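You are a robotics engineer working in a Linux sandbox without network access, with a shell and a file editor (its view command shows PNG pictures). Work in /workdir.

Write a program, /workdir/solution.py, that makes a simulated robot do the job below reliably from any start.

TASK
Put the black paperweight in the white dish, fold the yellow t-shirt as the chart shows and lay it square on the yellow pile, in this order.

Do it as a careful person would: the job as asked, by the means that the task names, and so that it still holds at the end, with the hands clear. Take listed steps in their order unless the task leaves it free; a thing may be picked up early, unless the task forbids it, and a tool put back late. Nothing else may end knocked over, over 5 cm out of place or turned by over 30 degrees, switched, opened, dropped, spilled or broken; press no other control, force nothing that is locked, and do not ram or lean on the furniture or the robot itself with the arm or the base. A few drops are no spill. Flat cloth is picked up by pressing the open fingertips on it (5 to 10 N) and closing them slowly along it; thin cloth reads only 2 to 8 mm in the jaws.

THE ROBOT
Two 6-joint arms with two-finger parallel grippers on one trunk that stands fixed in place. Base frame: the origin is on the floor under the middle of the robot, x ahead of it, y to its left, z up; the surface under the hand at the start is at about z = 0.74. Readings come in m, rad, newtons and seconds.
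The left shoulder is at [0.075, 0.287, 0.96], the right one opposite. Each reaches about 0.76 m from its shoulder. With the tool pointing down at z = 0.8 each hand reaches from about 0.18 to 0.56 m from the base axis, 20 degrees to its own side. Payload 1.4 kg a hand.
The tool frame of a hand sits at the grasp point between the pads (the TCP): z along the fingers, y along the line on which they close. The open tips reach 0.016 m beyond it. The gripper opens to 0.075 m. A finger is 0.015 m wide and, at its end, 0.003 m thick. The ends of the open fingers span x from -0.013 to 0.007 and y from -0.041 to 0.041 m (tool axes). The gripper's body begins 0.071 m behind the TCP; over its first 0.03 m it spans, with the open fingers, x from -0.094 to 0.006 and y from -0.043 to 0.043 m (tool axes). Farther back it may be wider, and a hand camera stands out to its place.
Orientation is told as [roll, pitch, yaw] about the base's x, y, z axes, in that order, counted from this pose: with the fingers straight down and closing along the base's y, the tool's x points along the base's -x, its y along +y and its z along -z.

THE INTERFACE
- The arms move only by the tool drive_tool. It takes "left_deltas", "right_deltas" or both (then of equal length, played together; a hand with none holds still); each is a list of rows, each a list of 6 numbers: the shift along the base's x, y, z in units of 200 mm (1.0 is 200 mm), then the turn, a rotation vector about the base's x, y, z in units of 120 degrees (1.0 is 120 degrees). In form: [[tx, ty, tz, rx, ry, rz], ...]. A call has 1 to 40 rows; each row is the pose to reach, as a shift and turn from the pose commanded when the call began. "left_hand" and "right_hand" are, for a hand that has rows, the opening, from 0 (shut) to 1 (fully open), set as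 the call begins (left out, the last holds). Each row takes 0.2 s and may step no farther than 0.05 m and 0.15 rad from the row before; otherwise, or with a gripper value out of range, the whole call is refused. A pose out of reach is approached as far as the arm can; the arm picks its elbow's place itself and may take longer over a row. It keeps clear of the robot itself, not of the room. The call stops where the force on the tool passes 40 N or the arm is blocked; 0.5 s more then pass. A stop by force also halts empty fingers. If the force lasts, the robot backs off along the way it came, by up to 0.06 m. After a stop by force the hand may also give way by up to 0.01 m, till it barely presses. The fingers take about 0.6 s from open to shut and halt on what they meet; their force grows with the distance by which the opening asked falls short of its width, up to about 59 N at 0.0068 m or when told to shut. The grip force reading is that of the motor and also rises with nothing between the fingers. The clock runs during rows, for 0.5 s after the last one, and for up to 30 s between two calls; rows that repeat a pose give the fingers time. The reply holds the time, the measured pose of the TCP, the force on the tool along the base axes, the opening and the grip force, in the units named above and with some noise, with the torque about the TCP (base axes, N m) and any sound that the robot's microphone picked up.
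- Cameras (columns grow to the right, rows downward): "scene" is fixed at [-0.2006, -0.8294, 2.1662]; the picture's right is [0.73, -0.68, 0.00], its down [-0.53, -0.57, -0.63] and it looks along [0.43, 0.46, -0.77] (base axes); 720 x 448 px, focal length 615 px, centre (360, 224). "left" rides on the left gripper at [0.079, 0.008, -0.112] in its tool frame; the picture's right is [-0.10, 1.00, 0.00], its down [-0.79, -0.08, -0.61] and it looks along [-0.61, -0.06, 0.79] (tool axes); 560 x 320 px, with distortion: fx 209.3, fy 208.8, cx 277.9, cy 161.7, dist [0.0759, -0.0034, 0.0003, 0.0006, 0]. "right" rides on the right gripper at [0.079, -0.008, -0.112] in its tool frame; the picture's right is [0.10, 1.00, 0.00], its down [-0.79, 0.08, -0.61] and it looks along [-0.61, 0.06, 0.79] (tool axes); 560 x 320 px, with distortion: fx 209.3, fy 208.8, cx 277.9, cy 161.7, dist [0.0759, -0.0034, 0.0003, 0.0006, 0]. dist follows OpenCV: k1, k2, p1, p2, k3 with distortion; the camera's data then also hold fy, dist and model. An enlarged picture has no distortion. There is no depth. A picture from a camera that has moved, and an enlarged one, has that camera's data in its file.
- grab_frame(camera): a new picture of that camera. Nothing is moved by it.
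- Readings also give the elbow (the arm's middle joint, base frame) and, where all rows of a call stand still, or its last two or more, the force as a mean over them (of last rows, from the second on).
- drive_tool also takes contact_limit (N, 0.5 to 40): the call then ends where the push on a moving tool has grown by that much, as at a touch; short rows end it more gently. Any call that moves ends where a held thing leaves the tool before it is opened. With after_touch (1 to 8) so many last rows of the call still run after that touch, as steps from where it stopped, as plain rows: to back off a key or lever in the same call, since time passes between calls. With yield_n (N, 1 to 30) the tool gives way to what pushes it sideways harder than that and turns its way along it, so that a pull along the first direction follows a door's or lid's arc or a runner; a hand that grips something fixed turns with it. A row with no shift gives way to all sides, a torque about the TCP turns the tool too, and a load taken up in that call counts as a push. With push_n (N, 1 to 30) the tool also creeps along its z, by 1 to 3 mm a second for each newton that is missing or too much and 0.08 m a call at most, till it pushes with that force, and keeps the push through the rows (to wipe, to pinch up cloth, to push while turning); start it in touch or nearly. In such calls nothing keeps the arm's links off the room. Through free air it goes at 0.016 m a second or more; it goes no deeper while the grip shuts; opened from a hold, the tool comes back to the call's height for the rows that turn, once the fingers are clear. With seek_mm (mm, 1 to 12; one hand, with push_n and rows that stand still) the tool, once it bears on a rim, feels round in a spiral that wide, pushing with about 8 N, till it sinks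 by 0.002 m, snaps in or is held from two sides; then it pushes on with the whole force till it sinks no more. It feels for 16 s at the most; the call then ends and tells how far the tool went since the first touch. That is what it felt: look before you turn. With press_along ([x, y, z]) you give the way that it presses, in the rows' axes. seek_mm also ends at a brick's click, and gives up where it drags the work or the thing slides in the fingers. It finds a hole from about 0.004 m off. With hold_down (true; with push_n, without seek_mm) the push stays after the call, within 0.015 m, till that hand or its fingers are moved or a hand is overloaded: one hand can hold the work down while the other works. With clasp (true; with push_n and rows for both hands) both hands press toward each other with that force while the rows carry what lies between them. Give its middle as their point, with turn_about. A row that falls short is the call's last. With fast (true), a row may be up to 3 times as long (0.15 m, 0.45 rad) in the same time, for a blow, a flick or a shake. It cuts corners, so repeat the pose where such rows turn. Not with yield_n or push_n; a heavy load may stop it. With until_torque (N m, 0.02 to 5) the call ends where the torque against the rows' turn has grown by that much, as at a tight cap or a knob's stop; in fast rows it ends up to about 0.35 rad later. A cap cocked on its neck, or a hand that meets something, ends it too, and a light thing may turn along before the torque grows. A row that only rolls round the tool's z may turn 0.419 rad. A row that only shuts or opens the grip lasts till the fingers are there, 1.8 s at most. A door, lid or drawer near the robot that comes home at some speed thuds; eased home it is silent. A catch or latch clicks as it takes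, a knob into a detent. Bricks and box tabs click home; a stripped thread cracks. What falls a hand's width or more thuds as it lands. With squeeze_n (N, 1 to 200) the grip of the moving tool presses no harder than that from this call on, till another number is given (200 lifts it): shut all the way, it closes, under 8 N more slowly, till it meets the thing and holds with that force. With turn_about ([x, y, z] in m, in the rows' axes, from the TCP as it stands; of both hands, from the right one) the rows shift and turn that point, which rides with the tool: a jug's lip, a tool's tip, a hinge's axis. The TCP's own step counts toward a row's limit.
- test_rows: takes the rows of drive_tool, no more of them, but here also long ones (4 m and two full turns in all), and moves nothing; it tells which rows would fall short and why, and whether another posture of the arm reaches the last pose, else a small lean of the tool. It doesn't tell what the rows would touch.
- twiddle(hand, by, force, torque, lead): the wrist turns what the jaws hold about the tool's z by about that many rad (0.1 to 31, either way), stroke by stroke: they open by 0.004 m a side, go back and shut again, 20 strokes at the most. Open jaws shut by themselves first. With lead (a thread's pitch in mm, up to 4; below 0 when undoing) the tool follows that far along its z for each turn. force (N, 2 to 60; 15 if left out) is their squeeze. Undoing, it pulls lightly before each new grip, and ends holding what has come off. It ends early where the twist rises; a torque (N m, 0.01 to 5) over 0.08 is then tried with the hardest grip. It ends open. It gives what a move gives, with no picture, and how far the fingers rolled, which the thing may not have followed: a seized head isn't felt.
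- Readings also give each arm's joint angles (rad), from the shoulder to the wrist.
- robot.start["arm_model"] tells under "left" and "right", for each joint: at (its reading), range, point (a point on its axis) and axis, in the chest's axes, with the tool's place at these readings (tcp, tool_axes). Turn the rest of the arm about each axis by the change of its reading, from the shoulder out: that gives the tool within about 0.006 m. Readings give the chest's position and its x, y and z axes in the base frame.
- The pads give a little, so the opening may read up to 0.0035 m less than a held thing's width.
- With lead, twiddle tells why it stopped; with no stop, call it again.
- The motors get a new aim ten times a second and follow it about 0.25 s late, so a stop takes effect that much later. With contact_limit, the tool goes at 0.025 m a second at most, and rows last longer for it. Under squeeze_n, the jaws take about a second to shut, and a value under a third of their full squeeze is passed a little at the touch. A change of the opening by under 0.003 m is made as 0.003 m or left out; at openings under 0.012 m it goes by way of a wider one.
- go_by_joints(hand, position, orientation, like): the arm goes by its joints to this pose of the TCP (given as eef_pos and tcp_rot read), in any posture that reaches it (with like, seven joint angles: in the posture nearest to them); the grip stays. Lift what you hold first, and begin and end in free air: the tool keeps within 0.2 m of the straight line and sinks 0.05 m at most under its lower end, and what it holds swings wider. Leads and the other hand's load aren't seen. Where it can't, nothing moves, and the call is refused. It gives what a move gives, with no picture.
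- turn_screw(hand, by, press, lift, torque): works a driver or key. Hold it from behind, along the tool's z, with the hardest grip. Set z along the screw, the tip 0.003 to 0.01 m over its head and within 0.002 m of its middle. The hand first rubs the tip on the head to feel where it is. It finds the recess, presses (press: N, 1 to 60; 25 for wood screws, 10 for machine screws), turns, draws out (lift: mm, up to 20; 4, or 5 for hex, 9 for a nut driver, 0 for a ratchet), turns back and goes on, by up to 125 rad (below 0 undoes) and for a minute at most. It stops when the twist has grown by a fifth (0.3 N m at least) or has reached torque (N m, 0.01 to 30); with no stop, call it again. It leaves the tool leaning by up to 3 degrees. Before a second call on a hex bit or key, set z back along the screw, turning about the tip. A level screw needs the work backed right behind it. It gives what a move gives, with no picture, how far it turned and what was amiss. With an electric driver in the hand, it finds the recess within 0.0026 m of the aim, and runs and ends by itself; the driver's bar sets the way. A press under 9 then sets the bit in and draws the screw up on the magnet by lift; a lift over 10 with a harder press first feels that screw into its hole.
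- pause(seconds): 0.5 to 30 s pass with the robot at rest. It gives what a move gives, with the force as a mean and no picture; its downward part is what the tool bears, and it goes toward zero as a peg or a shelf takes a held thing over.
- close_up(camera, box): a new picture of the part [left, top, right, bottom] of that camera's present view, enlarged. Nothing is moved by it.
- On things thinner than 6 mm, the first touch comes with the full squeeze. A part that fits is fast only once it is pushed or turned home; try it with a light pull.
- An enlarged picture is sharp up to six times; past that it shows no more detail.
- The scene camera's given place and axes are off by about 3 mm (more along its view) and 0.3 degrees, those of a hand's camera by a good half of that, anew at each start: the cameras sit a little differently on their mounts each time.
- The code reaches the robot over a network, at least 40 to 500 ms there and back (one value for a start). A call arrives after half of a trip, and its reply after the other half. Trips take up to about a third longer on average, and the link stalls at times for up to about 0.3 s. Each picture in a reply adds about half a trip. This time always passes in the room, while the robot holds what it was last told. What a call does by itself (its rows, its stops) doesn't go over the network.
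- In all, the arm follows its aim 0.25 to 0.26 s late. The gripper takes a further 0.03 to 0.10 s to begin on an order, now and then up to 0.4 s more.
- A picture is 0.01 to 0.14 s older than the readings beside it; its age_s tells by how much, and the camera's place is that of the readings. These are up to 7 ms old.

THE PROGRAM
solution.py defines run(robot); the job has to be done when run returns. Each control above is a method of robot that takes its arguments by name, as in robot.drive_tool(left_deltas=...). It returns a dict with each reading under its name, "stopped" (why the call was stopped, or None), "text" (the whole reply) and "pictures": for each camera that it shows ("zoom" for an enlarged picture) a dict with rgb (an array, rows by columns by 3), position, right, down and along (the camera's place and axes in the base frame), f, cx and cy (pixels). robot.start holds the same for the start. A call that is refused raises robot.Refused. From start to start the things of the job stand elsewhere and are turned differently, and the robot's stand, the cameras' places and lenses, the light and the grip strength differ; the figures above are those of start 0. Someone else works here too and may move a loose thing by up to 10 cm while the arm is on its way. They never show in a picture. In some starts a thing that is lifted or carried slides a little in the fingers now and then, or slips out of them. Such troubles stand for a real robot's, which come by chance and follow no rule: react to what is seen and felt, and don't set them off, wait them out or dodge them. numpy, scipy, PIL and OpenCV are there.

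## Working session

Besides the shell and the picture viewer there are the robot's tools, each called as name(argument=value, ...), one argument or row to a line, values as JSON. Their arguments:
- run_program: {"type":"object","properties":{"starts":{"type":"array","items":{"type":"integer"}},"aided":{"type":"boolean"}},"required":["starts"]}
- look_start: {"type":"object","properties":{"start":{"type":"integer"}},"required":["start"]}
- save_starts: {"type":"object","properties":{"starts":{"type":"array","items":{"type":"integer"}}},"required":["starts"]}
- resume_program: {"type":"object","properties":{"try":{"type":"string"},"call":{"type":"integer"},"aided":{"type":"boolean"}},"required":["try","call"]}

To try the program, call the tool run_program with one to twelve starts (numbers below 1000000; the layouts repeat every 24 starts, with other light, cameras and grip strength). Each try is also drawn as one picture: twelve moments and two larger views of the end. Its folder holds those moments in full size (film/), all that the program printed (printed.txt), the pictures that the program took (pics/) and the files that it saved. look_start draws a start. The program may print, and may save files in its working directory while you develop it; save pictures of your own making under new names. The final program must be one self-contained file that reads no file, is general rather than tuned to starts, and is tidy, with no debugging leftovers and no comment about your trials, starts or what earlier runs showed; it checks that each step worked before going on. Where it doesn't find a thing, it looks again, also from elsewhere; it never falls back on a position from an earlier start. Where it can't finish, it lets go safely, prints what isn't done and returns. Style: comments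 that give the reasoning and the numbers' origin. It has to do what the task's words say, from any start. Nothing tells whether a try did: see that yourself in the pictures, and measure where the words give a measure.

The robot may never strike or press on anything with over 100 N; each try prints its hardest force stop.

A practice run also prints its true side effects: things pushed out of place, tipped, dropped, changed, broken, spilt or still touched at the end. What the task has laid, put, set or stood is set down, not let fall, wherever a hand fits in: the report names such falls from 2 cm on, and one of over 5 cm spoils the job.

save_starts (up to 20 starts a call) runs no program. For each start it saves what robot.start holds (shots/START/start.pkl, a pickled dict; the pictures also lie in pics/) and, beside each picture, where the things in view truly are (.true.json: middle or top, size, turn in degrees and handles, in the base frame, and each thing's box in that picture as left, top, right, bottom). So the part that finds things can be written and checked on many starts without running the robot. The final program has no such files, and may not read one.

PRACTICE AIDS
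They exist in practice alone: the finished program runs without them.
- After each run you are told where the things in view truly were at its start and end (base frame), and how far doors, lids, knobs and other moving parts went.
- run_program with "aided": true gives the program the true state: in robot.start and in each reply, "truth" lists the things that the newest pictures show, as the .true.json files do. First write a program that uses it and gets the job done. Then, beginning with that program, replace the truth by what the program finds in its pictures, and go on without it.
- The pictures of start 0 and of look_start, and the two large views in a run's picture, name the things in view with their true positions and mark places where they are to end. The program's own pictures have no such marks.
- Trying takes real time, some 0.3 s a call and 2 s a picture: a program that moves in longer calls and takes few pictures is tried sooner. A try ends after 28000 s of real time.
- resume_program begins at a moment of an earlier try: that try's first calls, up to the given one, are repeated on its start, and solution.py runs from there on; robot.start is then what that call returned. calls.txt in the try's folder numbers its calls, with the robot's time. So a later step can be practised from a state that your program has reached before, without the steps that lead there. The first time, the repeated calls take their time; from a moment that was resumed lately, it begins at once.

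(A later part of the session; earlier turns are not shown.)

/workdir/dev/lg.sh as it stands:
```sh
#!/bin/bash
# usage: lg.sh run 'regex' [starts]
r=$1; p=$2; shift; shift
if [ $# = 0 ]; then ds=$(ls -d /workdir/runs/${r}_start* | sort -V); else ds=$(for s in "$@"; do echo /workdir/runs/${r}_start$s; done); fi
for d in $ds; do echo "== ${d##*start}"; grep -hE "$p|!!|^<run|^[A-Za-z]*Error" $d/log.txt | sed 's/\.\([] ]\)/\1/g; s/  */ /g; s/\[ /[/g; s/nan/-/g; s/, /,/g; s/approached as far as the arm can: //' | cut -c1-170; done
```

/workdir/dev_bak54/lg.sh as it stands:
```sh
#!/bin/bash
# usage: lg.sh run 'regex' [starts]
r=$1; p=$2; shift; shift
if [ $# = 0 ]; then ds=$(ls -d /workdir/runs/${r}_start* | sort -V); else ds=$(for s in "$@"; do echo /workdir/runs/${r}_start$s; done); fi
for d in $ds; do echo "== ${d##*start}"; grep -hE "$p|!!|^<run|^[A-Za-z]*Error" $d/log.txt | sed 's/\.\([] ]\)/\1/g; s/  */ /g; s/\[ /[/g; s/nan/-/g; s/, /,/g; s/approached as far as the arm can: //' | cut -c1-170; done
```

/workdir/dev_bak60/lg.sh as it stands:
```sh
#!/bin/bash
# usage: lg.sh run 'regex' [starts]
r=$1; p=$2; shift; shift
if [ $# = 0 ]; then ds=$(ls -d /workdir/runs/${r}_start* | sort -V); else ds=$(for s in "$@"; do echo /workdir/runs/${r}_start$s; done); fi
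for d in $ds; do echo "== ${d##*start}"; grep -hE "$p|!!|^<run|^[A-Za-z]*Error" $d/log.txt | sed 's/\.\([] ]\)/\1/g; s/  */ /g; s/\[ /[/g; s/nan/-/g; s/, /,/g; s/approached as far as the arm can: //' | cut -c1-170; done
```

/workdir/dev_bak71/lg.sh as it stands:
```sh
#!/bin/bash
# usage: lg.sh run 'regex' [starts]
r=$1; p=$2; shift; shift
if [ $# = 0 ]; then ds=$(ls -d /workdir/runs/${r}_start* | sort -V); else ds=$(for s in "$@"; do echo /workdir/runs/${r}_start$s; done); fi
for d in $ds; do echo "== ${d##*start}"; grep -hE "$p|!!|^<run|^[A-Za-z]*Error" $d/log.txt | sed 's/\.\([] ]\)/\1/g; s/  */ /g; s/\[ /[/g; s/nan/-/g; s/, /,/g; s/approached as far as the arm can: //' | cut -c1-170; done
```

run_program(
  starts=[60,61,62,63,64,65,66,67,68,69,70,71],
  aided=true,
)

```text
start 60: the program ran to its end; ended at 327 s after 167 calls; force stops 0; side effects: none; picture: runs/073_start60/film.png
truly, at the start (base frame, m): black paperweight middle [0.385, -0.256, 0.794], turned -91.0 degrees; tee dish top [0.634, -0.233, 0.744], turned -73.0 degrees; yellow t-shirt middle [0.489, 0.135, 0.742], its own corners (two of the hem, then the upper outer ends) [[0.255, -0.028, 0.742], [0.26, 0.304, 0.742], [0.608, 0.385, 0.743], [0.6, -0.119, 0.743]], the middle of its top edge [0.692, 0.132, 0.742], 100% lying open; tote lid middle [0.545, -0.725, 0.886], turned 180.0 degrees; folded yellow t-shirt middle [0.403, -0.26, 0.771], turned -90.0 degrees; folded yellow t-shirt middle [0.402, -0.257, 0.75], turned -92.0 degrees; storage tote middle [0.545, -0.725, 0.737], turned 180.0 degrees
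truly, at the end (base frame, m): black paperweight middle [0.64, -0.231, 0.756], turned -91.0 degrees; tee dish top [0.634, -0.233, 0.744], turned -73.0 degrees; yellow t-shirt middle [0.393, -0.26, 0.794], its own corners (two of the hem, then the upper outer ends) [[0.494, -0.207, 0.785], [0.464, -0.306, 0.791], [0.442, -0.196, 0.795], [0.431, -0.325, 0.808]], the middle of its top edge [0.512, -0.252, 0.783], 27% lying open; folded yellow t-shirt middle [0.403, -0.26, 0.771], turned -90.0 degrees; folded yellow t-shirt middle [0.402, -0.257, 0.75], turned -92.0 degrees; white dish middle [0.634, -0.233, 0.748], turned -73.0 degrees
The paperweight is in the dish, and the shirt lies folded on the pile.

start 61: the program ran to its end; ended at 441 s after 185 calls; force stops 0; side effects: none; picture: runs/073_start61/film.png
truly, at the start (base frame, m): black paperweight middle [0.396, -0.258, 0.794], turned -85.0 degrees; tee dish top [0.655, -0.275, 0.744], turned -100.0 degrees; yellow t-shirt middle [0.502, 0.149, 0.742], its own corners (two of the hem, then the upper outer ends) [[0.273, -0.021, 0.742], [0.268, 0.312, 0.742], [0.613, 0.403, 0.743], [0.621, -0.102, 0.743]], the middle of its top edge [0.705, 0.152, 0.742], 100% lying open; folded yellow t-shirt middle [0.414, -0.26, 0.771], turned -84.0 degrees; folded yellow t-shirt middle [0.415, -0.253, 0.75], turned -86.0 degrees
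truly, at the end (base frame, m): black paperweight middle [0.657, -0.273, 0.756], turned -90.0 degrees; tee dish top [0.655, -0.275, 0.744], turned -100.0 degrees; yellow t-shirt middle [0.397, -0.261, 0.795], its own corners (two of the hem, then the upper outer ends) [[0.474, -0.206, 0.786], [0.492, -0.306, 0.783], [0.438, -0.195, 0.798], [0.444, -0.243, 0.797]], the middle of its top edge [0.512, -0.243, 0.783], 26% lying open; folded yellow t-shirt middle [0.414, -0.26, 0.771], turned -84.0 degrees; folded yellow t-shirt middle [0.415, -0.253, 0.75], turned -86.0 degrees; cup divider middle [0.359, 0.58, 0.778], turned -90.0 degrees; cup divider middle [0.399, 0.58, 0.778], turned -90.0 degrees; cup divider middle [0.439, 0.58, 0.778], turned -90.0 degrees; divider block middle [0.4, 0.58, 0.75], turned -90.0 degrees; split cup middle [0.4, 0.695, 0.764], turned -98.0 degrees; blank panel middle [0.56, 0.64, 0.818], turned -90.0 degrees; white dish middle [0.655, -0.275, 0.748], turned -100.0 degrees; panel rest middle [0.56, 0.64, 0.757], turned -90.0 degrees; tote lid middle [0.545, -0.725, 0.886], turned 180.0 degrees
The paperweight is in the dish, and the shirt lies folded on the pile.

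start 62: the program ran to its end; ended at 428 s after 179 calls; force stops 0; side effects: none; picture: runs/073_start62/film.png
truly, at the start (base frame, m): black paperweight middle [0.297, -0.35, 0.794], turned -83.0 degrees; tee dish top [0.536, -0.282, 0.744], turned -56.0 degrees; yellow t-shirt middle [0.411, 0.107, 0.742], its own corners (two of the hem, then the upper outer ends) [[0.177, -0.056, 0.742], [0.183, 0.277, 0.742], [0.53, 0.357, 0.743], [0.521, -0.148, 0.743]], the middle of its top edge [0.614, 0.103, 0.742], 100% lying open; folded yellow t-shirt middle [0.315, -0.351, 0.771], turned -81.0 degrees; folded yellow t-shirt middle [0.314, -0.342, 0.75], turned -84.0 degrees; white dish middle [0.536, -0.282, 0.748], turned -56.0 degrees
truly, at the end (base frame, m): black paperweight middle [0.539, -0.287, 0.756], turned -67.0 degrees; tee dish top [0.536, -0.282, 0.744], turned -56.0 degrees; yellow t-shirt middle [0.31, -0.357, 0.796], its own corners (two of the hem, then the upper outer ends) [[0.363, -0.289, 0.786], [0.402, -0.396, 0.784], [0.357, -0.31, 0.796], [0.365, -0.352, 0.801]], the middle of its top edge [0.421, -0.339, 0.783], 28% lying open; folded yellow t-shirt middle [0.315, -0.351, 0.771], turned -81.0 degrees; folded yellow t-shirt middle [0.314, -0.342, 0.75], turned -84.0 degrees; white dish middle [0.536, -0.282, 0.748], turned -56.0 degrees
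The paperweight is in the dish, and the shirt lies folded on the pile.

start 63: the program ran to its end; ended at 438 s after 211 calls; force stops 0; side effects: none; picture: runs/073_start63/film.png
truly, at the start (base frame, m): black paperweight middle [0.395, -0.28, 0.794], turned -94.0 degrees; tee dish top [0.62, -0.242, 0.744], turned -101.0 degrees; yellow t-shirt middle [0.526, 0.14, 0.742], its own corners (two of the hem, then the upper outer ends) [[0.295, -0.027, 0.742], [0.295, 0.306, 0.742], [0.641, 0.392, 0.743], [0.641, -0.113, 0.743]], the middle of its top edge [0.729, 0.14, 0.742], 100% lying open; folded yellow t-shirt middle [0.413, -0.284, 0.771], turned -93.0 degrees; folded yellow t-shirt middle [0.411, -0.283, 0.75], turned -95.0 degrees; tote lid middle [0.545, -0.725, 0.886], turned 180.0 degrees
truly, at the end (base frame, m): black paperweight middle [0.62, -0.244, 0.756], turned -92.0 degrees; tee dish top [0.62, -0.242, 0.744], turned -101.0 degrees; yellow t-shirt middle [0.42, -0.279, 0.793], its own corners (two of the hem, then the upper outer ends) [[0.51, -0.216, 0.792], [0.503, -0.383, 0.785], [0.513, -0.281, 0.785], [0.455, -0.301, 0.79]], the middle of its top edge [0.531, -0.263, 0.777], 29% lying open; folded yellow t-shirt middle [0.41, -0.286, 0.771], turned -93.0 degrees; folded yellow t-shirt middle [0.409, -0.283, 0.75], turned -95.0 degrees; cup divider middle [0.359, 0.58, 0.778], turned -90.0 degrees; cup divider middle [0.399, 0.58, 0.778], turned -90.0 degrees; cup divider middle [0.439, 0.58, 0.778], turned -90.0 degrees; divider block middle [0.4, 0.58, 0.75], turned -90.0 degrees; white dish middle [0.62, -0.242, 0.748], turned -101.0 degrees; split cup middle [0.4, 0.695, 0.764], turned -98.0 degrees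; blank panel middle [0.56, 0.64, 0.818], turned -90.0 degrees; panel rest middle [0.56, 0.64, 0.757], turned -90.0 degrees; tote lid middle [0.545, -0.725, 0.886], turned 180.0 degrees
The paperweight is in the dish, and the shirt lies folded on the pile.

start 64: the program ran to its end; ended at 362 s after 179 calls; force stops 0; side effects: none; picture: runs/073_start64/film.png
truly, at the start (base frame, m): black paperweight middle [0.29, -0.317, 0.794], turned -86.0 degrees; tee dish top [0.525, -0.327, 0.744], turned -87.0 degrees; yellow t-shirt middle [0.404, 0.103, 0.742], its own corners (two of the hem, then the upper outer ends) [[0.172, -0.063, 0.742], [0.173, 0.27, 0.742], [0.52, 0.355, 0.743], [0.518, -0.15, 0.743]], the middle of its top edge [0.607, 0.102, 0.742], 100% lying open; folded yellow t-shirt middle [0.308, -0.319, 0.771], turned -85.0 degrees; folded yellow t-shirt middle [0.308, -0.313, 0.75], turned -87.0 degrees; white dish middle [0.525, -0.327, 0.748], turned -87.0 degrees; folding chart middle [0.705, -0.289, 0.873], turned -89.0 degrees
truly, at the end (base frame, m): black paperweight middle [0.527, -0.329, 0.756], turned -85.0 degrees; tee dish top [0.525, -0.327, 0.744], turned -87.0 degrees; yellow t-shirt middle [0.291, -0.32, 0.796], its own corners (two of the hem, then the upper outer ends) [[0.331, -0.261, 0.804], [0.375, -0.365, 0.793], [0.348, -0.282, 0.792], [0.362, -0.314, 0.79]], the middle of its top edge [0.412, -0.313, 0.783], 29% lying open; folded yellow t-shirt middle [0.308, -0.319, 0.771], turned -85.0 degrees; folded yellow t-shirt middle [0.308, -0.313, 0.75], turned -87.0 degrees; cup divider middle [0.299, 0.53, 0.778], turned -90.0 degrees; cup divider middle [0.259, 0.53, 0.778], turned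 -90.0 degrees; cup divider middle [0.339, 0.53, 0.778], turned -90.0 degrees; divider block middle [0.3, 0.53, 0.75], turned -90.0 degrees; white dish middle [0.525, -0.327, 0.748], turned -87.0 degrees; blank panel middle [0.46, 0.59, 0.818], turned -90.0 degrees; split cup middle [0.3, 0.645, 0.764], turned -98.0 degrees; panel rest middle [0.46, 0.59, 0.757], turned -90.0 degrees; folding chart middle [0.705, -0.289, 0.873], turned -89.0 degrees; tote lid middle [0.445, -0.775, 0.886], turned 180.0 degrees
The paperweight is in the dish, and the shirt lies folded on the pile.

start 65: the program ran to its end; ended at 347 s after 177 calls; force stops 0; side effects: none; picture: runs/073_start65/film.png
truly, at the start (base frame, m): black paperweight middle [0.299, -0.284, 0.794], turned -90.0 degrees; tee dish top [0.549, -0.294, 0.744], turned -69.0 degrees; yellow t-shirt middle [0.41, 0.143, 0.742], its own corners (two of the hem, then the upper outer ends) [[0.176, -0.02, 0.742], [0.181, 0.313, 0.742], [0.529, 0.393, 0.743], [0.521, -0.111, 0.743]], the middle of its top edge [0.613, 0.14, 0.742], 100% lying open; folded yellow t-shirt middle [0.317, -0.287, 0.771], turned -89.0 degrees; folded yellow t-shirt middle [0.315, -0.284, 0.75], turned -91.0 degrees; white dish middle [0.549, -0.294, 0.748], turned -69.0 degrees; folding chart middle [0.73, -0.22, 0.873], turned -92.0 degrees
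truly, at the end (base frame, m): black paperweight middle [0.549, -0.295, 0.756], turned -92.0 degrees; tee dish top [0.549, -0.294, 0.744], turned -69.0 degrees; yellow t-shirt middle [0.304, -0.287, 0.795], its own corners (two of the hem, then the upper outer ends) [[0.381, -0.241, 0.788], [0.376, -0.329, 0.794], [0.347, -0.236, 0.793], [0.352, -0.286, 0.793]], the middle of its top edge [0.415, -0.285, 0.783], 28% lying open; folded yellow t-shirt middle [0.317, -0.287, 0.771], turned -89.0 degrees; folded yellow t-shirt middle [0.315, -0.284, 0.75], turned -91.0 degrees; white dish middle [0.549, -0.294, 0.748], turned -69.0 degrees; tote lid middle [0.445, -0.725, 0.886], turned 180.0 degrees
The paperweight is in the dish, and the shirt lies folded on the pile.

start 66: the program ran to its end; ended at 389 s after 200 calls; force stops 0; side effects: none; picture: runs/073_start66/film.png
truly, at the start (base frame, m): black paperweight middle [0.344, -0.287, 0.794], turned -97.0 degrees; tee dish top [0.561, -0.298, 0.744], turned -88.0 degrees; yellow t-shirt middle [0.46, 0.148, 0.742], its own corners (two of the hem, then the upper outer ends) [[0.229, -0.019, 0.742], [0.228, 0.314, 0.742], [0.575, 0.4, 0.743], [0.575, -0.104, 0.743]], the middle of its top edge [0.663, 0.148, 0.742], 100% lying open; folded yellow t-shirt middle [0.362, -0.292, 0.771], turned -96.0 degrees; folded yellow t-shirt middle [0.36, -0.294, 0.75], turned -99.0 degrees; white dish middle [0.561, -0.298, 0.748], turned -88.0 degrees; folding chart middle [0.772, -0.194, 0.873], turned -90.0 degrees
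truly, at the end (base frame, m): black paperweight middle [0.564, -0.296, 0.756], turned -100.0 degrees; tee dish top [0.561, -0.298, 0.744], turned -88.0 degrees; yellow t-shirt middle [0.35, -0.286, 0.796], its own corners (two of the hem, then the upper outer ends) [[0.443, -0.25, 0.784], [0.414, -0.338, 0.785], [0.41, -0.233, 0.802], [0.389, -0.329, 0.803]], the middle of its top edge [0.468, -0.298, 0.783], 27% lying open; folded yellow t-shirt middle [0.362, -0.292, 0.771], turned -96.0 degrees; folded yellow t-shirt middle [0.36, -0.294, 0.75], turned -99.0 degrees; cup divider middle [0.309, 0.58, 0.778], turned -90.0 degrees; cup divider middle [0.349, 0.58, 0.778], turned -90.0 degrees; cup divider middle [0.389, 0.58, 0.778], turned -90.0 degrees; divider block middle [0.35, 0.58, 0.75], turned -90.0 degrees; white dish middle [0.561, -0.298, 0.748], turned -88.0 degrees; split cup middle [0.35, 0.695, 0.764], turned -98.0 degrees; tote lid middle [0.495, -0.725, 0.886], turned 180.0 degrees
The paperweight is in the dish, and the shirt lies folded on the pile.

start 67: the program ran to its end; ended at 328 s after 165 calls; force stops 0; side effects: none; picture: runs/073_start67/film.png
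truly, at the start (base frame, m): black paperweight middle [0.284, -0.255, 0.794], turned -91.0 degrees; tee dish top [0.501, -0.233, 0.744], turned -91.0 degrees; yellow t-shirt middle [0.401, 0.144, 0.742], its own corners (two of the hem, then the upper outer ends) [[0.168, -0.021, 0.742], [0.171, 0.312, 0.742], [0.518, 0.395, 0.743], [0.514, -0.109, 0.743]], the middle of its top edge [0.604, 0.142, 0.742], 100% lying open; folded yellow t-shirt middle [0.302, -0.258, 0.771], turned -90.0 degrees; folded yellow t-shirt middle [0.3, -0.256, 0.75], turned -92.0 degrees; white dish middle [0.501, -0.233, 0.748], turned -91.0 degrees
truly, at the end (base frame, m): black paperweight middle [0.501, -0.229, 0.756], turned -94.0 degrees; tee dish top [0.501, -0.233, 0.744], turned -91.0 degrees; yellow t-shirt middle [0.293, -0.259, 0.796], its own corners (two of the hem, then the upper outer ends) [[0.366, -0.237, 0.795], [0.372, -0.301, 0.783], [0.337, -0.201, 0.801], [0.342, -0.306, 0.812]], the middle of its top edge [0.409, -0.26, 0.783], 27% lying open; folded yellow t-shirt middle [0.302, -0.258, 0.771], turned -90.0 degrees; folded yellow t-shirt middle [0.3, -0.256, 0.75], turned -92.0 degrees; cup divider middle [0.259, 0.58, 0.778], turned -90.0 degrees; divider block middle [0.3, 0.58, 0.75], turned -90.0 degrees; white dish middle [0.501, -0.233, 0.748], turned -91.0 degrees; blank panel middle [0.46, 0.64, 0.818], turned -90.0 degrees; panel rest middle [0.46, 0.64, 0.757], turned -90.0 degrees; split cup middle [0.3, 0.695, 0.764], turned -98.0 degrees; tote lid middle [0.445, -0.725, 0.886], turned 180.0 degrees; folding chart middle [0.713, -0.242, 0.873], turned -90.0 degrees
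The paperweight is in the dish, and the shirt lies folded on the pile.

start 68: the program ran to its end; ended at 432 s after 192 calls; force stops 0; side effects: none; picture: runs/073_start68/film.png
truly, at the start (base frame, m): black paperweight middle [0.302, -0.385, 0.794], turned -89.0 degrees; tee dish top [0.531, -0.391, 0.744], turned -108.0 degrees; yellow t-shirt middle [0.405, 0.04, 0.742], its own corners (two of the hem, then the upper outer ends) [[0.178, -0.132, 0.742], [0.17, 0.201, 0.742], [0.514, 0.295, 0.743], [0.526, -0.21, 0.743]], the middle of its top edge [0.608, 0.045, 0.742], 100% lying open; folded yellow t-shirt middle [0.32, -0.388, 0.771], turned -88.0 degrees; folded yellow t-shirt middle [0.319, -0.384, 0.75], turned -91.0 degrees; white dish middle [0.531, -0.391, 0.748], turned -108.0 degrees; folding chart middle [0.735, -0.264, 0.873], turned -91.0 degrees
truly, at the end (base frame, m): black paperweight middle [0.529, -0.396, 0.756], turned -81.0 degrees; tee dish top [0.531, -0.391, 0.744], turned -108.0 degrees; yellow t-shirt middle [0.316, -0.394, 0.794], its own corners (two of the hem, then the upper outer ends) [[0.411, -0.315, 0.787], [0.362, -0.441, 0.801], [0.363, -0.348, 0.787], [0.399, -0.421, 0.787]], the middle of its top edge [0.432, -0.407, 0.783], 29% lying open; folded yellow t-shirt middle [0.32, -0.388, 0.771], turned -88.0 degrees; folded yellow t-shirt middle [0.319, -0.384, 0.75], turned -91.0 degrees; blank panel middle [0.46, 0.54, 0.818], turned -90.0 degrees; split cup middle [0.3, 0.595, 0.764], turned -98.0 degrees; white dish middle [0.531, -0.391, 0.748], turned -108.0 degrees; panel rest middle [0.46, 0.54, 0.757], turned -90.0 degrees
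The paperweight is in the dish, and the shirt lies folded on the pile.

start 69: the program ran to its end; ended at 383 s after 184 calls; force stops 0; side effects: none; picture: runs/073_start69/film.png
truly, at the start (base frame, m): black paperweight middle [0.391, -0.25, 0.794], turned -91.0 degrees; tee dish top [0.618, -0.271, 0.744], turned -66.0 degrees; yellow t-shirt middle [0.508, 0.133, 0.742], its own corners (two of the hem, then the upper outer ends) [[0.274, -0.03, 0.742], [0.28, 0.303, 0.742], [0.627, 0.383, 0.743], [0.618, -0.122, 0.743]], the middle of its top edge [0.711, 0.129, 0.742], 100% lying open; folded yellow t-shirt middle [0.409, -0.254, 0.771], turned -90.0 degrees; folded yellow t-shirt middle [0.407, -0.251, 0.75], turned -92.0 degrees; white dish middle [0.618, -0.271, 0.748], turned -66.0 degrees
truly, at the end (base frame, m): black paperweight middle [0.615, -0.272, 0.756], turned -96.0 degrees; tee dish top [0.618, -0.271, 0.744], turned -66.0 degrees; yellow t-shirt middle [0.395, -0.254, 0.795], its own corners (two of the hem, then the upper outer ends) [[0.475, -0.2, 0.783], [0.474, -0.299, 0.786], [0.434, -0.193, 0.801], [0.446, -0.275, 0.794]], the middle of its top edge [0.51, -0.25, 0.783], 27% lying open; folded yellow t-shirt middle [0.409, -0.254, 0.771], turned -90.0 degrees; folded yellow t-shirt middle [0.407, -0.251, 0.75], turned -92.0 degrees; white dish middle [0.618, -0.271, 0.748], turned -66.0 degrees; split cup middle [0.4, 0.695, 0.764], turned -98.0 degrees; blank panel middle [0.56, 0.64, 0.818], turned -90.0 degrees; panel rest middle [0.56, 0.64, 0.757], turned -90.0 degrees; tote lid middle [0.545, -0.725, 0.886], turned 180.0 degrees
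The paperweight is in the dish, and the shirt lies folded on the pile.

start 70: the program ran to its end; ended at 370 s after 172 calls; force stops 0; side effects: none; picture: runs/073_start70/film.png
truly, at the start (base frame, m): black paperweight middle [0.296, -0.266, 0.794], turned -85.0 degrees; tee dish top [0.529, -0.22, 0.744], turned -110.0 degrees; yellow t-shirt middle [0.426, 0.14, 0.742], its own corners (two of the hem, then the upper outer ends) [[0.195, -0.027, 0.742], [0.195, 0.306, 0.742], [0.541, 0.392, 0.743], [0.541, -0.113, 0.743]], the middle of its top edge [0.629, 0.14, 0.742], 100% lying open; folded yellow t-shirt middle [0.314, -0.267, 0.771], turned -84.0 degrees; folded yellow t-shirt middle [0.314, -0.261, 0.75], turned -87.0 degrees; white dish middle [0.529, -0.22, 0.748], turned -110.0 degrees; folding chart middle [0.726, -0.207, 0.873], turned -86.0 degrees
truly, at the end (base frame, m): black paperweight middle [0.532, -0.218, 0.756], turned -83.0 degrees; tee dish top [0.529, -0.22, 0.744], turned -110.0 degrees; yellow t-shirt middle [0.293, -0.27, 0.795], its own corners (two of the hem, then the upper outer ends) [[0.375, -0.23, 0.788], [0.368, -0.333, 0.789], [0.331, -0.202, 0.799], [0.356, -0.297, 0.797]], the middle of its top edge [0.409, -0.258, 0.783], 27% lying open; folded yellow t-shirt middle [0.314, -0.268, 0.771], turned -84.0 degrees; folded yellow t-shirt middle [0.314, -0.261, 0.75], turned -87.0 degrees; cup divider middle [0.299, 0.58, 0.778], turned -90.0 degrees; cup divider middle [0.259, 0.58, 0.778], turned -90.0 degrees; cup divider middle [0.339, 0.58, 0.778], turned -90.0 degrees; divider block middle [0.3, 0.58, 0.75], turned -90.0 degrees; white dish middle [0.529, -0.22, 0.748], turned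 -110.0 degrees; blank panel middle [0.46, 0.64, 0.818], turned -90.0 degrees; panel rest middle [0.46, 0.64, 0.757], turned -90.0 degrees; split cup middle [0.3, 0.695, 0.764], turned -98.0 degrees; tote lid middle [0.445, -0.725, 0.886], turned 180.0 degrees
The paperweight is in the dish, and the shirt lies folded on the pile.

start 71: the program ran to its end; ended at 359 s after 167 calls; force stops 0; side effects: none; picture: runs/073_start71/film.png
truly, at the start (base frame, m): black paperweight middle [0.347, -0.34, 0.794], turned -87.0 degrees; tee dish top [0.566, -0.33, 0.744], turned -92.0 degrees; yellow t-shirt middle [0.442, 0.105, 0.742], its own corners (two of the hem, then the upper outer ends) [[0.214, -0.066, 0.742], [0.208, 0.267, 0.742], [0.552, 0.359, 0.743], [0.562, -0.145, 0.743]], the middle of its top edge [0.645, 0.109, 0.742], 100% lying open; folded yellow t-shirt middle [0.365, -0.342, 0.771], turned -86.0 degrees; folded yellow t-shirt middle [0.365, -0.337, 0.75], turned -88.0 degrees; white dish middle [0.566, -0.33, 0.748], turned -92.0 degrees
truly, at the end (base frame, m): black paperweight middle [0.569, -0.333, 0.756], turned -83.0 degrees; tee dish top [0.566, -0.33, 0.744], turned -92.0 degrees; yellow t-shirt middle [0.347, -0.343, 0.796], its own corners (two of the hem, then the upper outer ends) [[0.436, -0.319, 0.797], [0.428, -0.396, 0.784], [0.377, -0.28, 0.792], [0.412, -0.389, 0.805]], the middle of its top edge [0.463, -0.34, 0.783], 27% lying open; folded yellow t-shirt middle [0.365, -0.342, 0.771], turned -86.0 degrees; folded yellow t-shirt middle [0.365, -0.337, 0.75], turned -88.0 degrees; white dish middle [0.566, -0.33, 0.748], turned -92.0 degrees
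The paperweight is in the dish, and the shirt lies folded on the pile.
```

```bash
cd /workdir; dev/lg.sh 073 'VERDICT|CRASH' | sed 's/VERDICT //; s/corners //; s/,\[[-0-9,]*\],\[[-0-9,]*\]\] top/] top/' | cut -c1-150; python3 dev/fin.py 073; cp /tmp/sheet.png /tmp/s073.png
```

```text
== 60
laid [[-106,-75],[101,-83],[105,89],[-105,85]] neck [109 9] own [[91,53],[61,-46]] top 34
end [[-106,-75],[101,-83],[105,89],[-105,85]] neck [109 9] own [[91,53],[61,-46]] top 34
pat [[-108,-74],[101,-83],[105,89],[-107,83]] neck [109 8] own [[91,53],[61,-46]] top 34
back [[-108,-74],[101,-83],[105,89],[-107,83]] neck [109 8] own [[91,53],[61,-46]] top 34
forth [[-108,-75],[101,-83],[105,89],[-107,83]] neck [109 8] own [[91,53],[61,-46]] top 34
== 61
laid [[-113,-76],[94,-83],[89,96],[-118,81]] neck [95 7] own [[65,47],[71,-54]] top 34
nudged [[-110,-79],[96,-85],[89,95],[-114,80]] neck [100 6] own [[65,47],[73,-54]] top 32
end [[-110,-79],[96,-85],[89,95],[-114,80]] neck [100 6] own [[65,47],[73,-54]] top 32
pat [[-111,-80],[96,-84],[89,96],[-115,80]] neck [99 7] own [[65,47],[73,-54]] top 32
back [[-111,-80],[96,-84],[89,96],[-115,80]] neck [99 7] own [[65,47],[73,-54]] top 32
forth [[-111,-80],[96,-84],[89,96],[-115,80]] neck [99 7] own [[65,47],[73,-54]] top 32
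== 62
laid [[-102,-86],[106,-96],[92,102],[-106,70]] neck [106 -6] own [[57,54],[80,-66]] top 34
tucked [[-99,-90],[110,-91],[92,103],[-106,70]] neck [107 -5] own [[57,54],[80,-58]] top 36
tucked [[-99,-90],[109,-92],[92,103],[-106,70]] neck [107 -4] own [[57,54],[79,-58]] top 38
end [[-99,-90],[109,-92],[92,103],[-106,70]] neck [107 -4] own [[57,54],[79,-58]] top 38
pat [[-98,-90],[109,-93],[91,103],[-101,76]] neck [107 -5] own [[57,54],[79,-58]] top 37
back [[-98,-91],[109,-93],[91,103],[-101,76]] neck [107 -5] own [[57,54],[79,-58]] top 37
forth [[-98,-91],[109,-93],[91,103],[-101,76]] neck [107 -5] own [[57,54],[79,-58]] top 37
== 63
laid [[-77,-70],[111,-92],[98,127],[-106,91]] neck [115 51] own [[92,88],[104,-97]] top 37
nudged [[-83,-71],[112,-106],[91,118],[-99,85]] neck [116 31] own [[93,81],[104,-98]] top 41
tucked [[-84,-71],[110,-109],[101,103],[-98,85]] neck [118 27] own [[95,73],[103,-101]] top 40
tucked [[-83,-69],[114,-90],[101,105],[-99,87]] neck [119 28] own [[95,75],[98,-97]] top 39
tucked [[-83,-69],[112,-92],[101,105],[-99,87]] neck [120 29] own [[95,75],[99,-91]] top 39
end [[-83,-69],[112,-92],[101,105],[-99,87]] neck [120 29] own [[95,75],[99,-91]] top 39
pat [[-83,-73],[112,-93],[101,105],[-101,87]] neck [120 29] own [[96,75],[98,-92]] top 38
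back [[-83,-73],[112,-93],[101,105],[-101,87]] neck [120 29] own [[96,75],[98,-92]] top 38
forth [[-83,-73],[112,-93],[101,105],[-101,87]] neck [120 29] own [[96,75],[98,-92]] top 38
== 64
laid [[-107,-83],[98,-93],[96,97],[-117,77]] neck [104 -4] own [[28,56],[61,-53]] top 37
tucked [[-107,-84],[96,-93],[96,98],[-117,77]] neck [104 -3] own [[28,56],[62,-52]] top 38
end [[-107,-84],[96,-93],[96,98],[-117,77]] neck [104 -3] own [[28,56],[62,-52]] top 38
pat [[-110,-85],[97,-93],[96,97],[-118,77]] neck [104 -3] own [[28,56],[63,-52]] top 38
back [[-111,-85],[97,-93],[96,97],[-118,77]] neck [104 -3] own [[28,56],[63,-52]] top 38
forth [[-111,-85],[97,-93],[96,97],[-118,77]] neck [104 -3] own [[28,56],[63,-52]] top 38
== 65
 !![77] right hand out of reach,row 17 (row 17: the arm would meet the other arm; short by 0.004 m and 0.017 rad)
laid [[-108,-79],[94,-88],[90,102],[-113,79]] neck [97 3] own [[64,47],[58,-42]] top 35
tucked [[-108,-79],[93,-90],[93,96],[-112,80]] neck [98 0] own [[65,45],[58,-42]] top 35
end [[-108,-79],[93,-90],[93,96],[-112,80]] neck [98 0] own [[65,45],[58,-42]] top 35
pat [[-110,-79],[93,-90],[93,96],[-111,79]] neck [98 0] own [[65,45],[58,-42]] top 35
back [[-111,-79],[93,-90],[93,96],[-111,79]] neck [98 0] own [[65,45],[58,-42]] top 35
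forth [[-110,-79],[93,-90],[93,96],[-111,79]] neck [98 0] own [[65,45],[58,-43]] top 35
== 66
 !![95] right hand out of reach,row 5 (row 5: the arm would meet the robot's body; short by 0.011 m and 0.0 rad)
 !![107] right hand out of reach,row 4 (row 4: the arm would meet the robot's body; short by 0.005 m and 0.0 rad)
laid [[-111,-71],[90,-81],[102,91],[-107,90]] neck [100 11] own [[76,50],[53,-37]] top 44
nudged [[-111,-72],[95,-85],[105,86],[-104,89]] neck [107 5] own [[76,50],[57,-40]] top 41
end [[-111,-72],[95,-85],[105,86],[-104,89]] neck [107 5] own [[76,50],[57,-40]] top 41
pat [[-113,-71],[95,-85],[105,86],[-106,87]] neck [106 5] own [[76,50],[57,-40]] top 41
back [[-113,-71],[95,-85],[105,86],[-106,87]] neck [106 5] own [[76,50],[57,-40]] top 41
forth [[-113,-71],[95,-85],[105,86],[-106,87]] neck [106 5] own [[76,50],[57,-40]] top 41
== 67
laid [[-94,-86],[101,-90],[102,89],[-110,76]] neck [106 -2] own [[64,21],[70,-43]] top 37
end [[-94,-86],[101,-90],[102,89],[-110,76]] neck [106 -2] own [[64,21],[70,-43]] top 37
pat [[-98,-84],[101,-90],[102,89],[-111,75]] neck [107 -2] own [[64,21],[70,-43]] top 37
back [[-99,-85],[101,-90],[102,89],[-111,75]] neck [107 -2] own [[64,21],[70,-43]] top 37
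forth [[-99,-85],[101,-90],[102,89],[-111,75]] neck [107 -2] own [[64,21],[70,-43]] top 37
== 68
laid [[-113,-76],[84,-113],[103,91],[-98,74]] neck [109 -27] own [[93,69],[39,-59]] top 36
nudged [[-111,-77],[87,-110],[103,95],[-99,77]] neck [111 -23] own [[93,69],[41,-58]] top 36
nudged [[-111,-77],[87,-110],[103,95],[-99,77]] neck [111 -23] own [[93,69],[41,-58]] top 36
tucked [[-112,-78],[92,-105],[103,96],[-99,77]] neck [111 -23] own [[93,70],[41,-55]] top 39
tucked [[-111,-79],[93,-103],[103,96],[-99,77]] neck [111 -23] own [[93,70],[40,-53]] top 41
end [[-111,-79],[93,-103],[103,96],[-99,77]] neck [111 -23] own [[93,70],[40,-53]] top 41
pat [[-112,-79],[92,-105],[103,96],[-99,76]] neck [111 -23] own [[93,70],[40,-54]] top 40
back [[-112,-79],[92,-105],[103,96],[-99,76]] neck [111 -23] own [[93,70],[40,-54]] top 40
forth [[-112,-79],[92,-105],[103,96],[-99,76]] neck [111 -23] own [[93,70],[40,-54]] top 40
== 69
laid [[-102,-83],[97,-83],[92,98],[-107,89]] neck [99 7] own [[63,63],[65,-47]] top 33
tucked [[-103,-84],[97,-84],[95,88],[-106,89]] neck [100 5] own [[66,54],[65,-48]] top 35
tucked [[-103,-85],[96,-84],[95,88],[-106,89]] neck [101 4] own [[66,54],[65,-45]] top 35
end [[-103,-85],[96,-84],[95,88],[-106,89]] neck [101 4] own [[66,54],[65,-45]] top 35
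pat [[-105,-85],[96,-84],[94,90],[-107,87]] neck [101 4] own [[66,54],[65,-45]] top 35
back [[-106,-86],[96,-84],[94,90],[-107,88]] neck [101 4] own [[66,54],[65,-45]] top 35
forth [[-106,-85],[97,-84],[94,90],[-107,87]] neck [101 4] own [[66,54],[65,-45]] top 35
== 70
 !![79] right hand out of reach,row 17 (row 17: the arm would meet the other arm; short by 0.005 m and 0.017 rad)
laid [[-113,-82],[86,-90],[90,90],[-117,80]] neck [95 -1] own [[65,30],[47,-71]] top 36
end [[-113,-82],[86,-90],[90,90],[-117,80]] neck [95 -1] own [[65,30],[47,-71]] top 36
pat [[-114,-81],[87,-90],[90,91],[-118,80]] neck [96 0] own [[65,31],[47,-70]] top 36
back [[-114,-81],[87,-90],[90,91],[-118,80]] neck [96 0] own [[65,31],[47,-70]] top 36
forth [[-114,-81],[87,-90],[90,91],[-118,80]] neck [96 0] own [[65,31],[47,-70]] top 36
== 71
laid [[-115,-75],[85,-93],[90,97],[-107,84]] neck [98 -4] own [[72,18],[58,-58]] top 37
end [[-115,-75],[85,-93],[90,97],[-107,84]] neck [98 -4] own [[72,18],[58,-58]] top 37
pat [[-115,-76],[85,-93],[90,97],[-111,82]] neck [98 -5] own [[72,18],[59,-58]] top 37
back [[-115,-77],[85,-93],[90,97],[-111,82]] neck [98 -5] own [[72,18],[59,-58]] top 37
forth [[-115,-77],[85,-93],[90,97],[-111,82]] neck [98 -5] own [[72,18],[59,-58]] top 37
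```

View /tmp/s073.png

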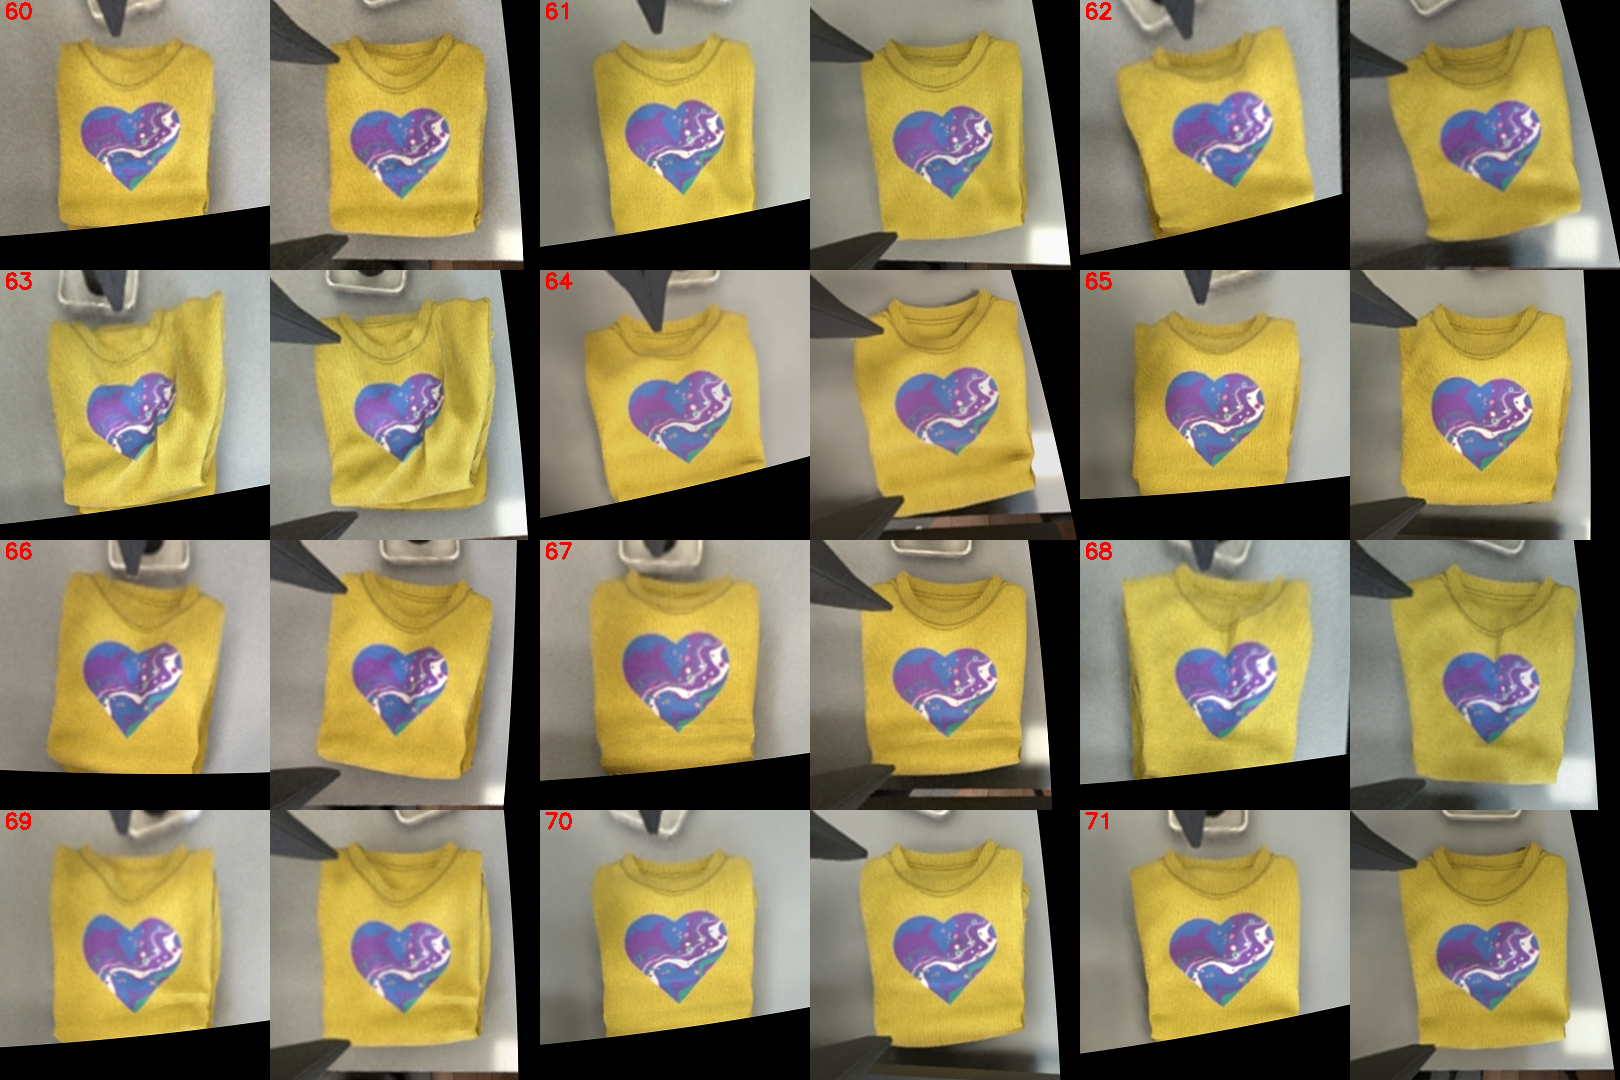

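```bash
cd /workdir; sed -n '/MARK shirt/,/VERDICT laid/p' runs/073_start63/log.txt | sed 's/  */ /g; s/\. / /g; s/\.\]/]/g' | cut -c1-210; ls runs/073_start63/*.png
```

```text
MARK shirt call 38
 flat [ 1 -4] -0.0 0.52
 sleeve left 1.0 [ 3 -10] 0.9
 along 0.07 tilt 40.0
[44] low t=79 w=108 l [ 0.59 -0.082 0.773] e=[-3 2 -1] 0d F=[0 0 1] o=30.3
 roll [-0.0]
[46] press t=82 w=131 l [ 0.594 -0.087 0.751] e=[-2 0 5] 0d F=[-3 1 8] o=30.3
[48] pinch t=86 w=178 l [ 0.6 -0.08 0.751] e=[-3 -6 5] 1d F=[-1 -1 8] o=3.0
[49] over t=90 w=251 l [0.604 0.149 0.763] e=[ 1 -1 4] 1d F=[-6 3 0] o=3.0
 watch right [107 104 98 97 95 88 86 85] [167 166 166 165 nan] 167 hem -1.0
 excess 29.1
[52] more t=97 w=348 l [0.611 0.147 0.76 ] e=[-2 -3 0] 1d F=[ 2 -2 1] o=3.0
 watch right [101 98 97 96 90 85 85 86] [165 165 165 164 nan] 167 hem -1.0
 excess 22.4
[54] more t=99 w=378 l [0.618 0.148 0.76 ] e=[-2 -2 0] 1d F=[ 2 -1 0] o=3.0
 watch right [89 88 87 87 86 84 85 88] [163 163 162 162 nan] 167 hem -1.0
 excess 8.4
[56] more t=102 w=408 l [0.62 0.148 0.76 ] e=[-3 -2 0] 1d F=[-6 2 1] o=3.0
 watch right [85 86 86 86 85 83 84 88] [163 163 163 163 nan] 167 hem -0.0
 excess 5.8
 right edge [88 87 88 87 85 83 82 84] 0
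 sleeve left 0.89 [-2 3] -0.9
 along 0.04 tilt 17.0
[69] low t=129 w=537 l [0.614 0.368 0.772] e=[-2 -1 0] 0d F=[-2 0 1] o=30.0
 roll [0.0]
[71] press t=132 w=558 l [0.617 0.369 0.744] e=[-2 -2 1] 0d F=[ 3 0 11] o=30.0
[73] pinch t=135 w=596 l [0.62 0.364 0.744] e=[-6 6 1] 1d F=[ 2 0 11] o=3.3
[74] over t=139 w=676 l [0.623 0.113 0.767] e=[-1 3 3] 1d F=[ 3 -2 0] o=3.0
 watch right [106 98 95 94 nan nan 96 nan] [80 79 78 76 74] 82 hem -0.0
 excess 18.2
[77] more t=146 w=769 l [0.629 0.111 0.764] e=[-2 1 0] 0d F=[-1 0 1] o=3.0
 watch right [91 88 88 87 nan nan 94 95] [80 79 79 77 75] 82 hem -0.0
 excess 6.3
[79] more t=148 w=814 l [0.633 0.111 0.766] e=[-1 1 3] 0d F=[0 0 1] o=3.0
 watch right [92 89 89 88 nan nan 95 97] [79 79 78 76 74] 82 hem -1.0
 excess 6.8
[81] more t=151 w=846 l [0.633 0.112 0.765] e=[-4 1 1] 1d F=[-3 1 2] o=3.0
 watch right [93 89 89 88 nan nan 96 97] [79 79 78 76 74] 82 hem -1.0
 excess 7.0
[83] more t=153 w=875 l [0.638 0.111 0.766] e=[-1 0 2] 0d F=[-1 1 1] o=3.0
 watch right [90 86 85 85 nan nan 95 98] [78 79 78 76 74] 82 hem -2.0
 excess 3.0
MARK sides call 88
 strip [82 84 84 84 84 81 78 77] [87 84 86 85 86 89 nan 95] [169 168 170 170 169 170 nan 172] 1.0 0.003
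 neck [427 -2]
 TS neck [0.721 0.128 0.742] own [[0.307, 0.069], [0.314, 0.202], [0.647, 0.083], [0.636, 0.137]] top 0.781
MARK strip call 91
 hem left 0.001 0.079
 hem right -0.001 0.076
[95] low t=174 w=1048 l [0.315 0.199 0.773] e=[-3 3 -3] 1d F=[0 1 1] o=32.9 | r [0.31 0.076 0.773] e=[-2 -3 -2] 1d F=[ 0 -1 1] o=31.8
 roll [8.0, -8.0]
[97] press t=178 w=1095 l [0.314 0.197 0.745] e=[-6 3 -2] 1d F=[ 0 1 10] o=32.9 | r [0.313 0.081 0.748] e=[-1 -1 1] 0d F=[ 0 -1 12] o=31.4
[99] pinch t=181 w=1150 l [0.335 0.194 0.747] e=[-1 0 0] 1d F=[-3 0 10] o=3.7 | r [0.326 0.083 0.749] e=[-4 1 1] 1d F=[-2 -2 9] o=4.8
 lead -0.001 neck -0.0018
[100] hem t=184 w=1186 l [0.264 0.201 0.931] e=[1 1 2] 1d F=[ 0 1 -1] o=3.7 | r [0.258 0.082 0.931] e=[0 2 0] 0d F=[ 0 0 -1] o=4.4
[101] hem t=187 w=1211 l [0.438 0.196 0.876] e=[-1 0 -3] 0d F=[-3 0 0] o=3.7 | r [0.438 0.075 0.88 ] e=[ 1 0 -1] 0d F=[-4 -3 -2] o=4.4
 collar [436 -0] -1.4 1.0
[104] hem t=189 w=1246 l [0.497 0.195 0.823] e=[-3 -1 -1] 0d F=[-4 0 0] o=3.7 | r [0.497 0.074 0.825] e=[-2 -1 -1] 1d F=[-5 -3 0] o=4.4
 collar [434 -1] -1.9 1.0
[107] hem t=191 w=1291 l [0.529 0.195 0.777] e=[-2 -2 1] 0d F=[-4 0 2] o=3.7 | r [0.525 0.076 0.774] e=[-5 1 -2] 1d F=[0 0 1] o=4.4
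 TS neck [0.573 0.134 0.742] own [[0.562, 0.079], [0.545, 0.195], [0.492, 0.062], [0.489, 0.139]] top 0.782
 package [87 86 87 89] [86 85 83 80] fold [-4 -1 -2] 0.84 0.3
MARK pack call 113
[116] wiped t=224 w=1697 l [0.354 0.023 0.793] e=[ 4 3 -2] 1d F=[ 0 0 -2] o=75.1
 package [87 87 82 81] [86 86 88 89] fold [-2 1 -1] 0.74 173.6
 pile [ 0.415 -0.285] -1.9 0.99
MARK pile call 121
MARK spun call 121
[123] low t=246 w=1718 l [0.466 0.065 0.778] e=[0 0 3] 1d F=[-2 0 1] o=57.0 | r [ 0.446 -0.06 0.775] e=[-2 0 1] 0d F=[0 0 1] o=56.6
 roll [-18.0, 17.1]
[125] press t=249 w=1744 l [0.465 0.066 0.754] e=[0 1 7] 0d F=[ 0 0 10] o=56.6 | r [ 0.448 -0.061 0.751] e=[-2 -1 4] 1d F=[-1 1 10] o=56.2
[126] FAR t=250 w=1758 l [0.454 0.068 0.751] e=[15 -2 3] 4d F=[ 5 -2 6] o=26.6 | r [ 0.441 -0.059 0.748] e=[17 -2 1] 4d F=[ 4 -1 6] o=26.3
[127] pinch t=252 w=1784 l [0.435 0.068 0.753] e=[10 -3 6] 3d F=[ 3 -1 7] o=7.0 | r [ 0.421 -0.052 0.749] e=[11 2 3] 3d F=[2 0 6] o=5.2
[128] FAR t=254 w=1818 l [0.429 0.072 0.758] e=[-16 3 11] 4d F=[-8 2 4] o=56.2 | r [ 0.413 -0.051 0.754] e=[-17 6 8] 4d F=[-6 -1 3] o=55.5
 package [85 87 84 80] [86 86 89 90] fold [-4 0 1] 0.75 172.4
[134] low t=269 w=1849 l [0.435 0.072 0.776] e=[-1 1 0] 0d F=[0 0 1] o=56.6 | r [ 0.415 -0.055 0.775] e=[-2 0 1] 1d F=[0 0 2] o=55.9
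 roll [-18.0, 17.1]
[136] press t=273 w=1874 l [0.438 0.07 0.755] e=[1 1 7] 1d F=[-3 0 11] o=56.2 | r [ 0.418 -0.056 0.751] e=[-1 -1 4] 1d F=[-2 0 12] o=55.1
[137] FAR t=274 w=1892 l [0.428 0.071 0.751] e=[17 -3 3] 4d F=[5 0 6] o=27.8 | r [ 0.416 -0.054 0.747] e=[23 -4 1] 5d F=[5 0 5] o=28.1
[138] pinch t=276 w=1934 l [0.407 0.075 0.753] e=[ 9 -1 5] 2d F=[4 0 6] o=4.8 | r [ 0.394 -0.048 0.746] e=[14 0 0] 3d F=[5 2 5] o=3.0
[139] FAR t=277 w=1964 l [0.399 0.078 0.758] e=[-19 5 10] 5d F=[-6 2 5] o=55.5 | r [ 0.381 -0.043 0.754] e=[-18 8 7] 4d F=[-6 -1 4] o=55.5
 package [81 87 85 82] [85 86 89 90] fold [-3 -0 -3] 0.68 174.1
[145] low t=293 w=1998 l [0.398 0.083 0.776] e=[-2 1 0] 0d F=[ 0 -1 1] o=57.0 | r [ 0.383 -0.044 0.774] e=[-3 0 0] 1d F=[-1 0 1] o=55.9
 roll [-18.0, 17.1]
[147] press t=296 w=2028 l [0.401 0.083 0.754] e=[-1 1 7] 0d F=[-1 0 12] o=56.2 | r [ 0.387 -0.044 0.751] e=[-3 -1 4] 1d F=[-1 -1 12] o=55.5
[148] FAR t=298 w=2047 l [0.394 0.083 0.751] e=[18 -2 3] 4d F=[4 0 8] o=28.1 | r [ 0.385 -0.043 0.748] e=[22 -3 1] 5d F=[ 5 -1 5] o=28.1
[149] pinch t=299 w=2068 l [0.374 0.084 0.753] e=[12 -3 5] 3d F=[ 3 -1 7] o=6.3 | r [ 0.363 -0.04 0.746] e=[13 -2 -1] 3d F=[3 1 4] o=1.9
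[150] carry t=303 w=2115 l [0.311 0.097 0.998] e=[-1 2 -1] 0d F=[ 0 0 -2] o=5.9 | r [ 0.296 -0.035 0.997] e=[0 1 2] 1d F=[ 0 0 -2] o=1.9
OWN 257 [[-40, 75, 75], [-9, -92, 51], [13, 17, 48]] v 102 -98
[152] carry t=307 w=2154 l [ 0.542 -0.222 0.994] e=[-1 2 -5] 1d F=[-4 5 -1] o=5.9 | r [ 0.535 -0.355 0.984] e=[ -4 1 -11] 2d F=[-3 1 0] o=1.9
OWN 249 [[3, 63, 56], [-23, -68, 43], [31, 20, 45]] v 107 -109
[154] carry t=312 w=2225 l [ 0.334 -0.219 0.814] e=[10 -2 4] 2d F=[ 4 -3 1] o=5.6 | r [ 0.334 -0.348 0.81 ] e=[0 1 1] 0d F=[ 2 -2 -2] o=1.9
OWN 72 [[171, 89, 48], [183, -96, 36], [194, 52, 39]] v 129 -91
VERDICT laid corners [[-77, -70], [111, -92], [98, 127], [-106, 91]] neck [115 51] own [[92, 88], [104, -97], [102, 14], [45, -5]] top 37
runs/073_start63/051_w.png
runs/073_start63/053_w.png
runs/073_start63/055_w.png
runs/073_start63/057_w.png
runs/073_start63/065_a.png
runs/073_start63/076_w.png
runs/073_start63/078_w.png
runs/073_start63/080_w.png
runs/073_start63/082_w.png
runs/073_start63/084_w.png
runs/073_start63/090_b.png
runs/073_start63/113_pk.png
runs/073_start63/118_pk.png
runs/073_start63/132_pk.png
runs/073_start63/143_pk.png
runs/073_start63/161_pile0.png
runs/073_start63/166_pile0.png
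runs/073_start63/168_pile.png
runs/073_start63/173_pile.png
runs/073_start63/178_pile.png
runs/073_start63/183_pile.png
runs/073_start63/185_pile2.png
runs/073_start63/189_laid.png
runs/073_start63/202_back.png
runs/073_start63/film.png
```

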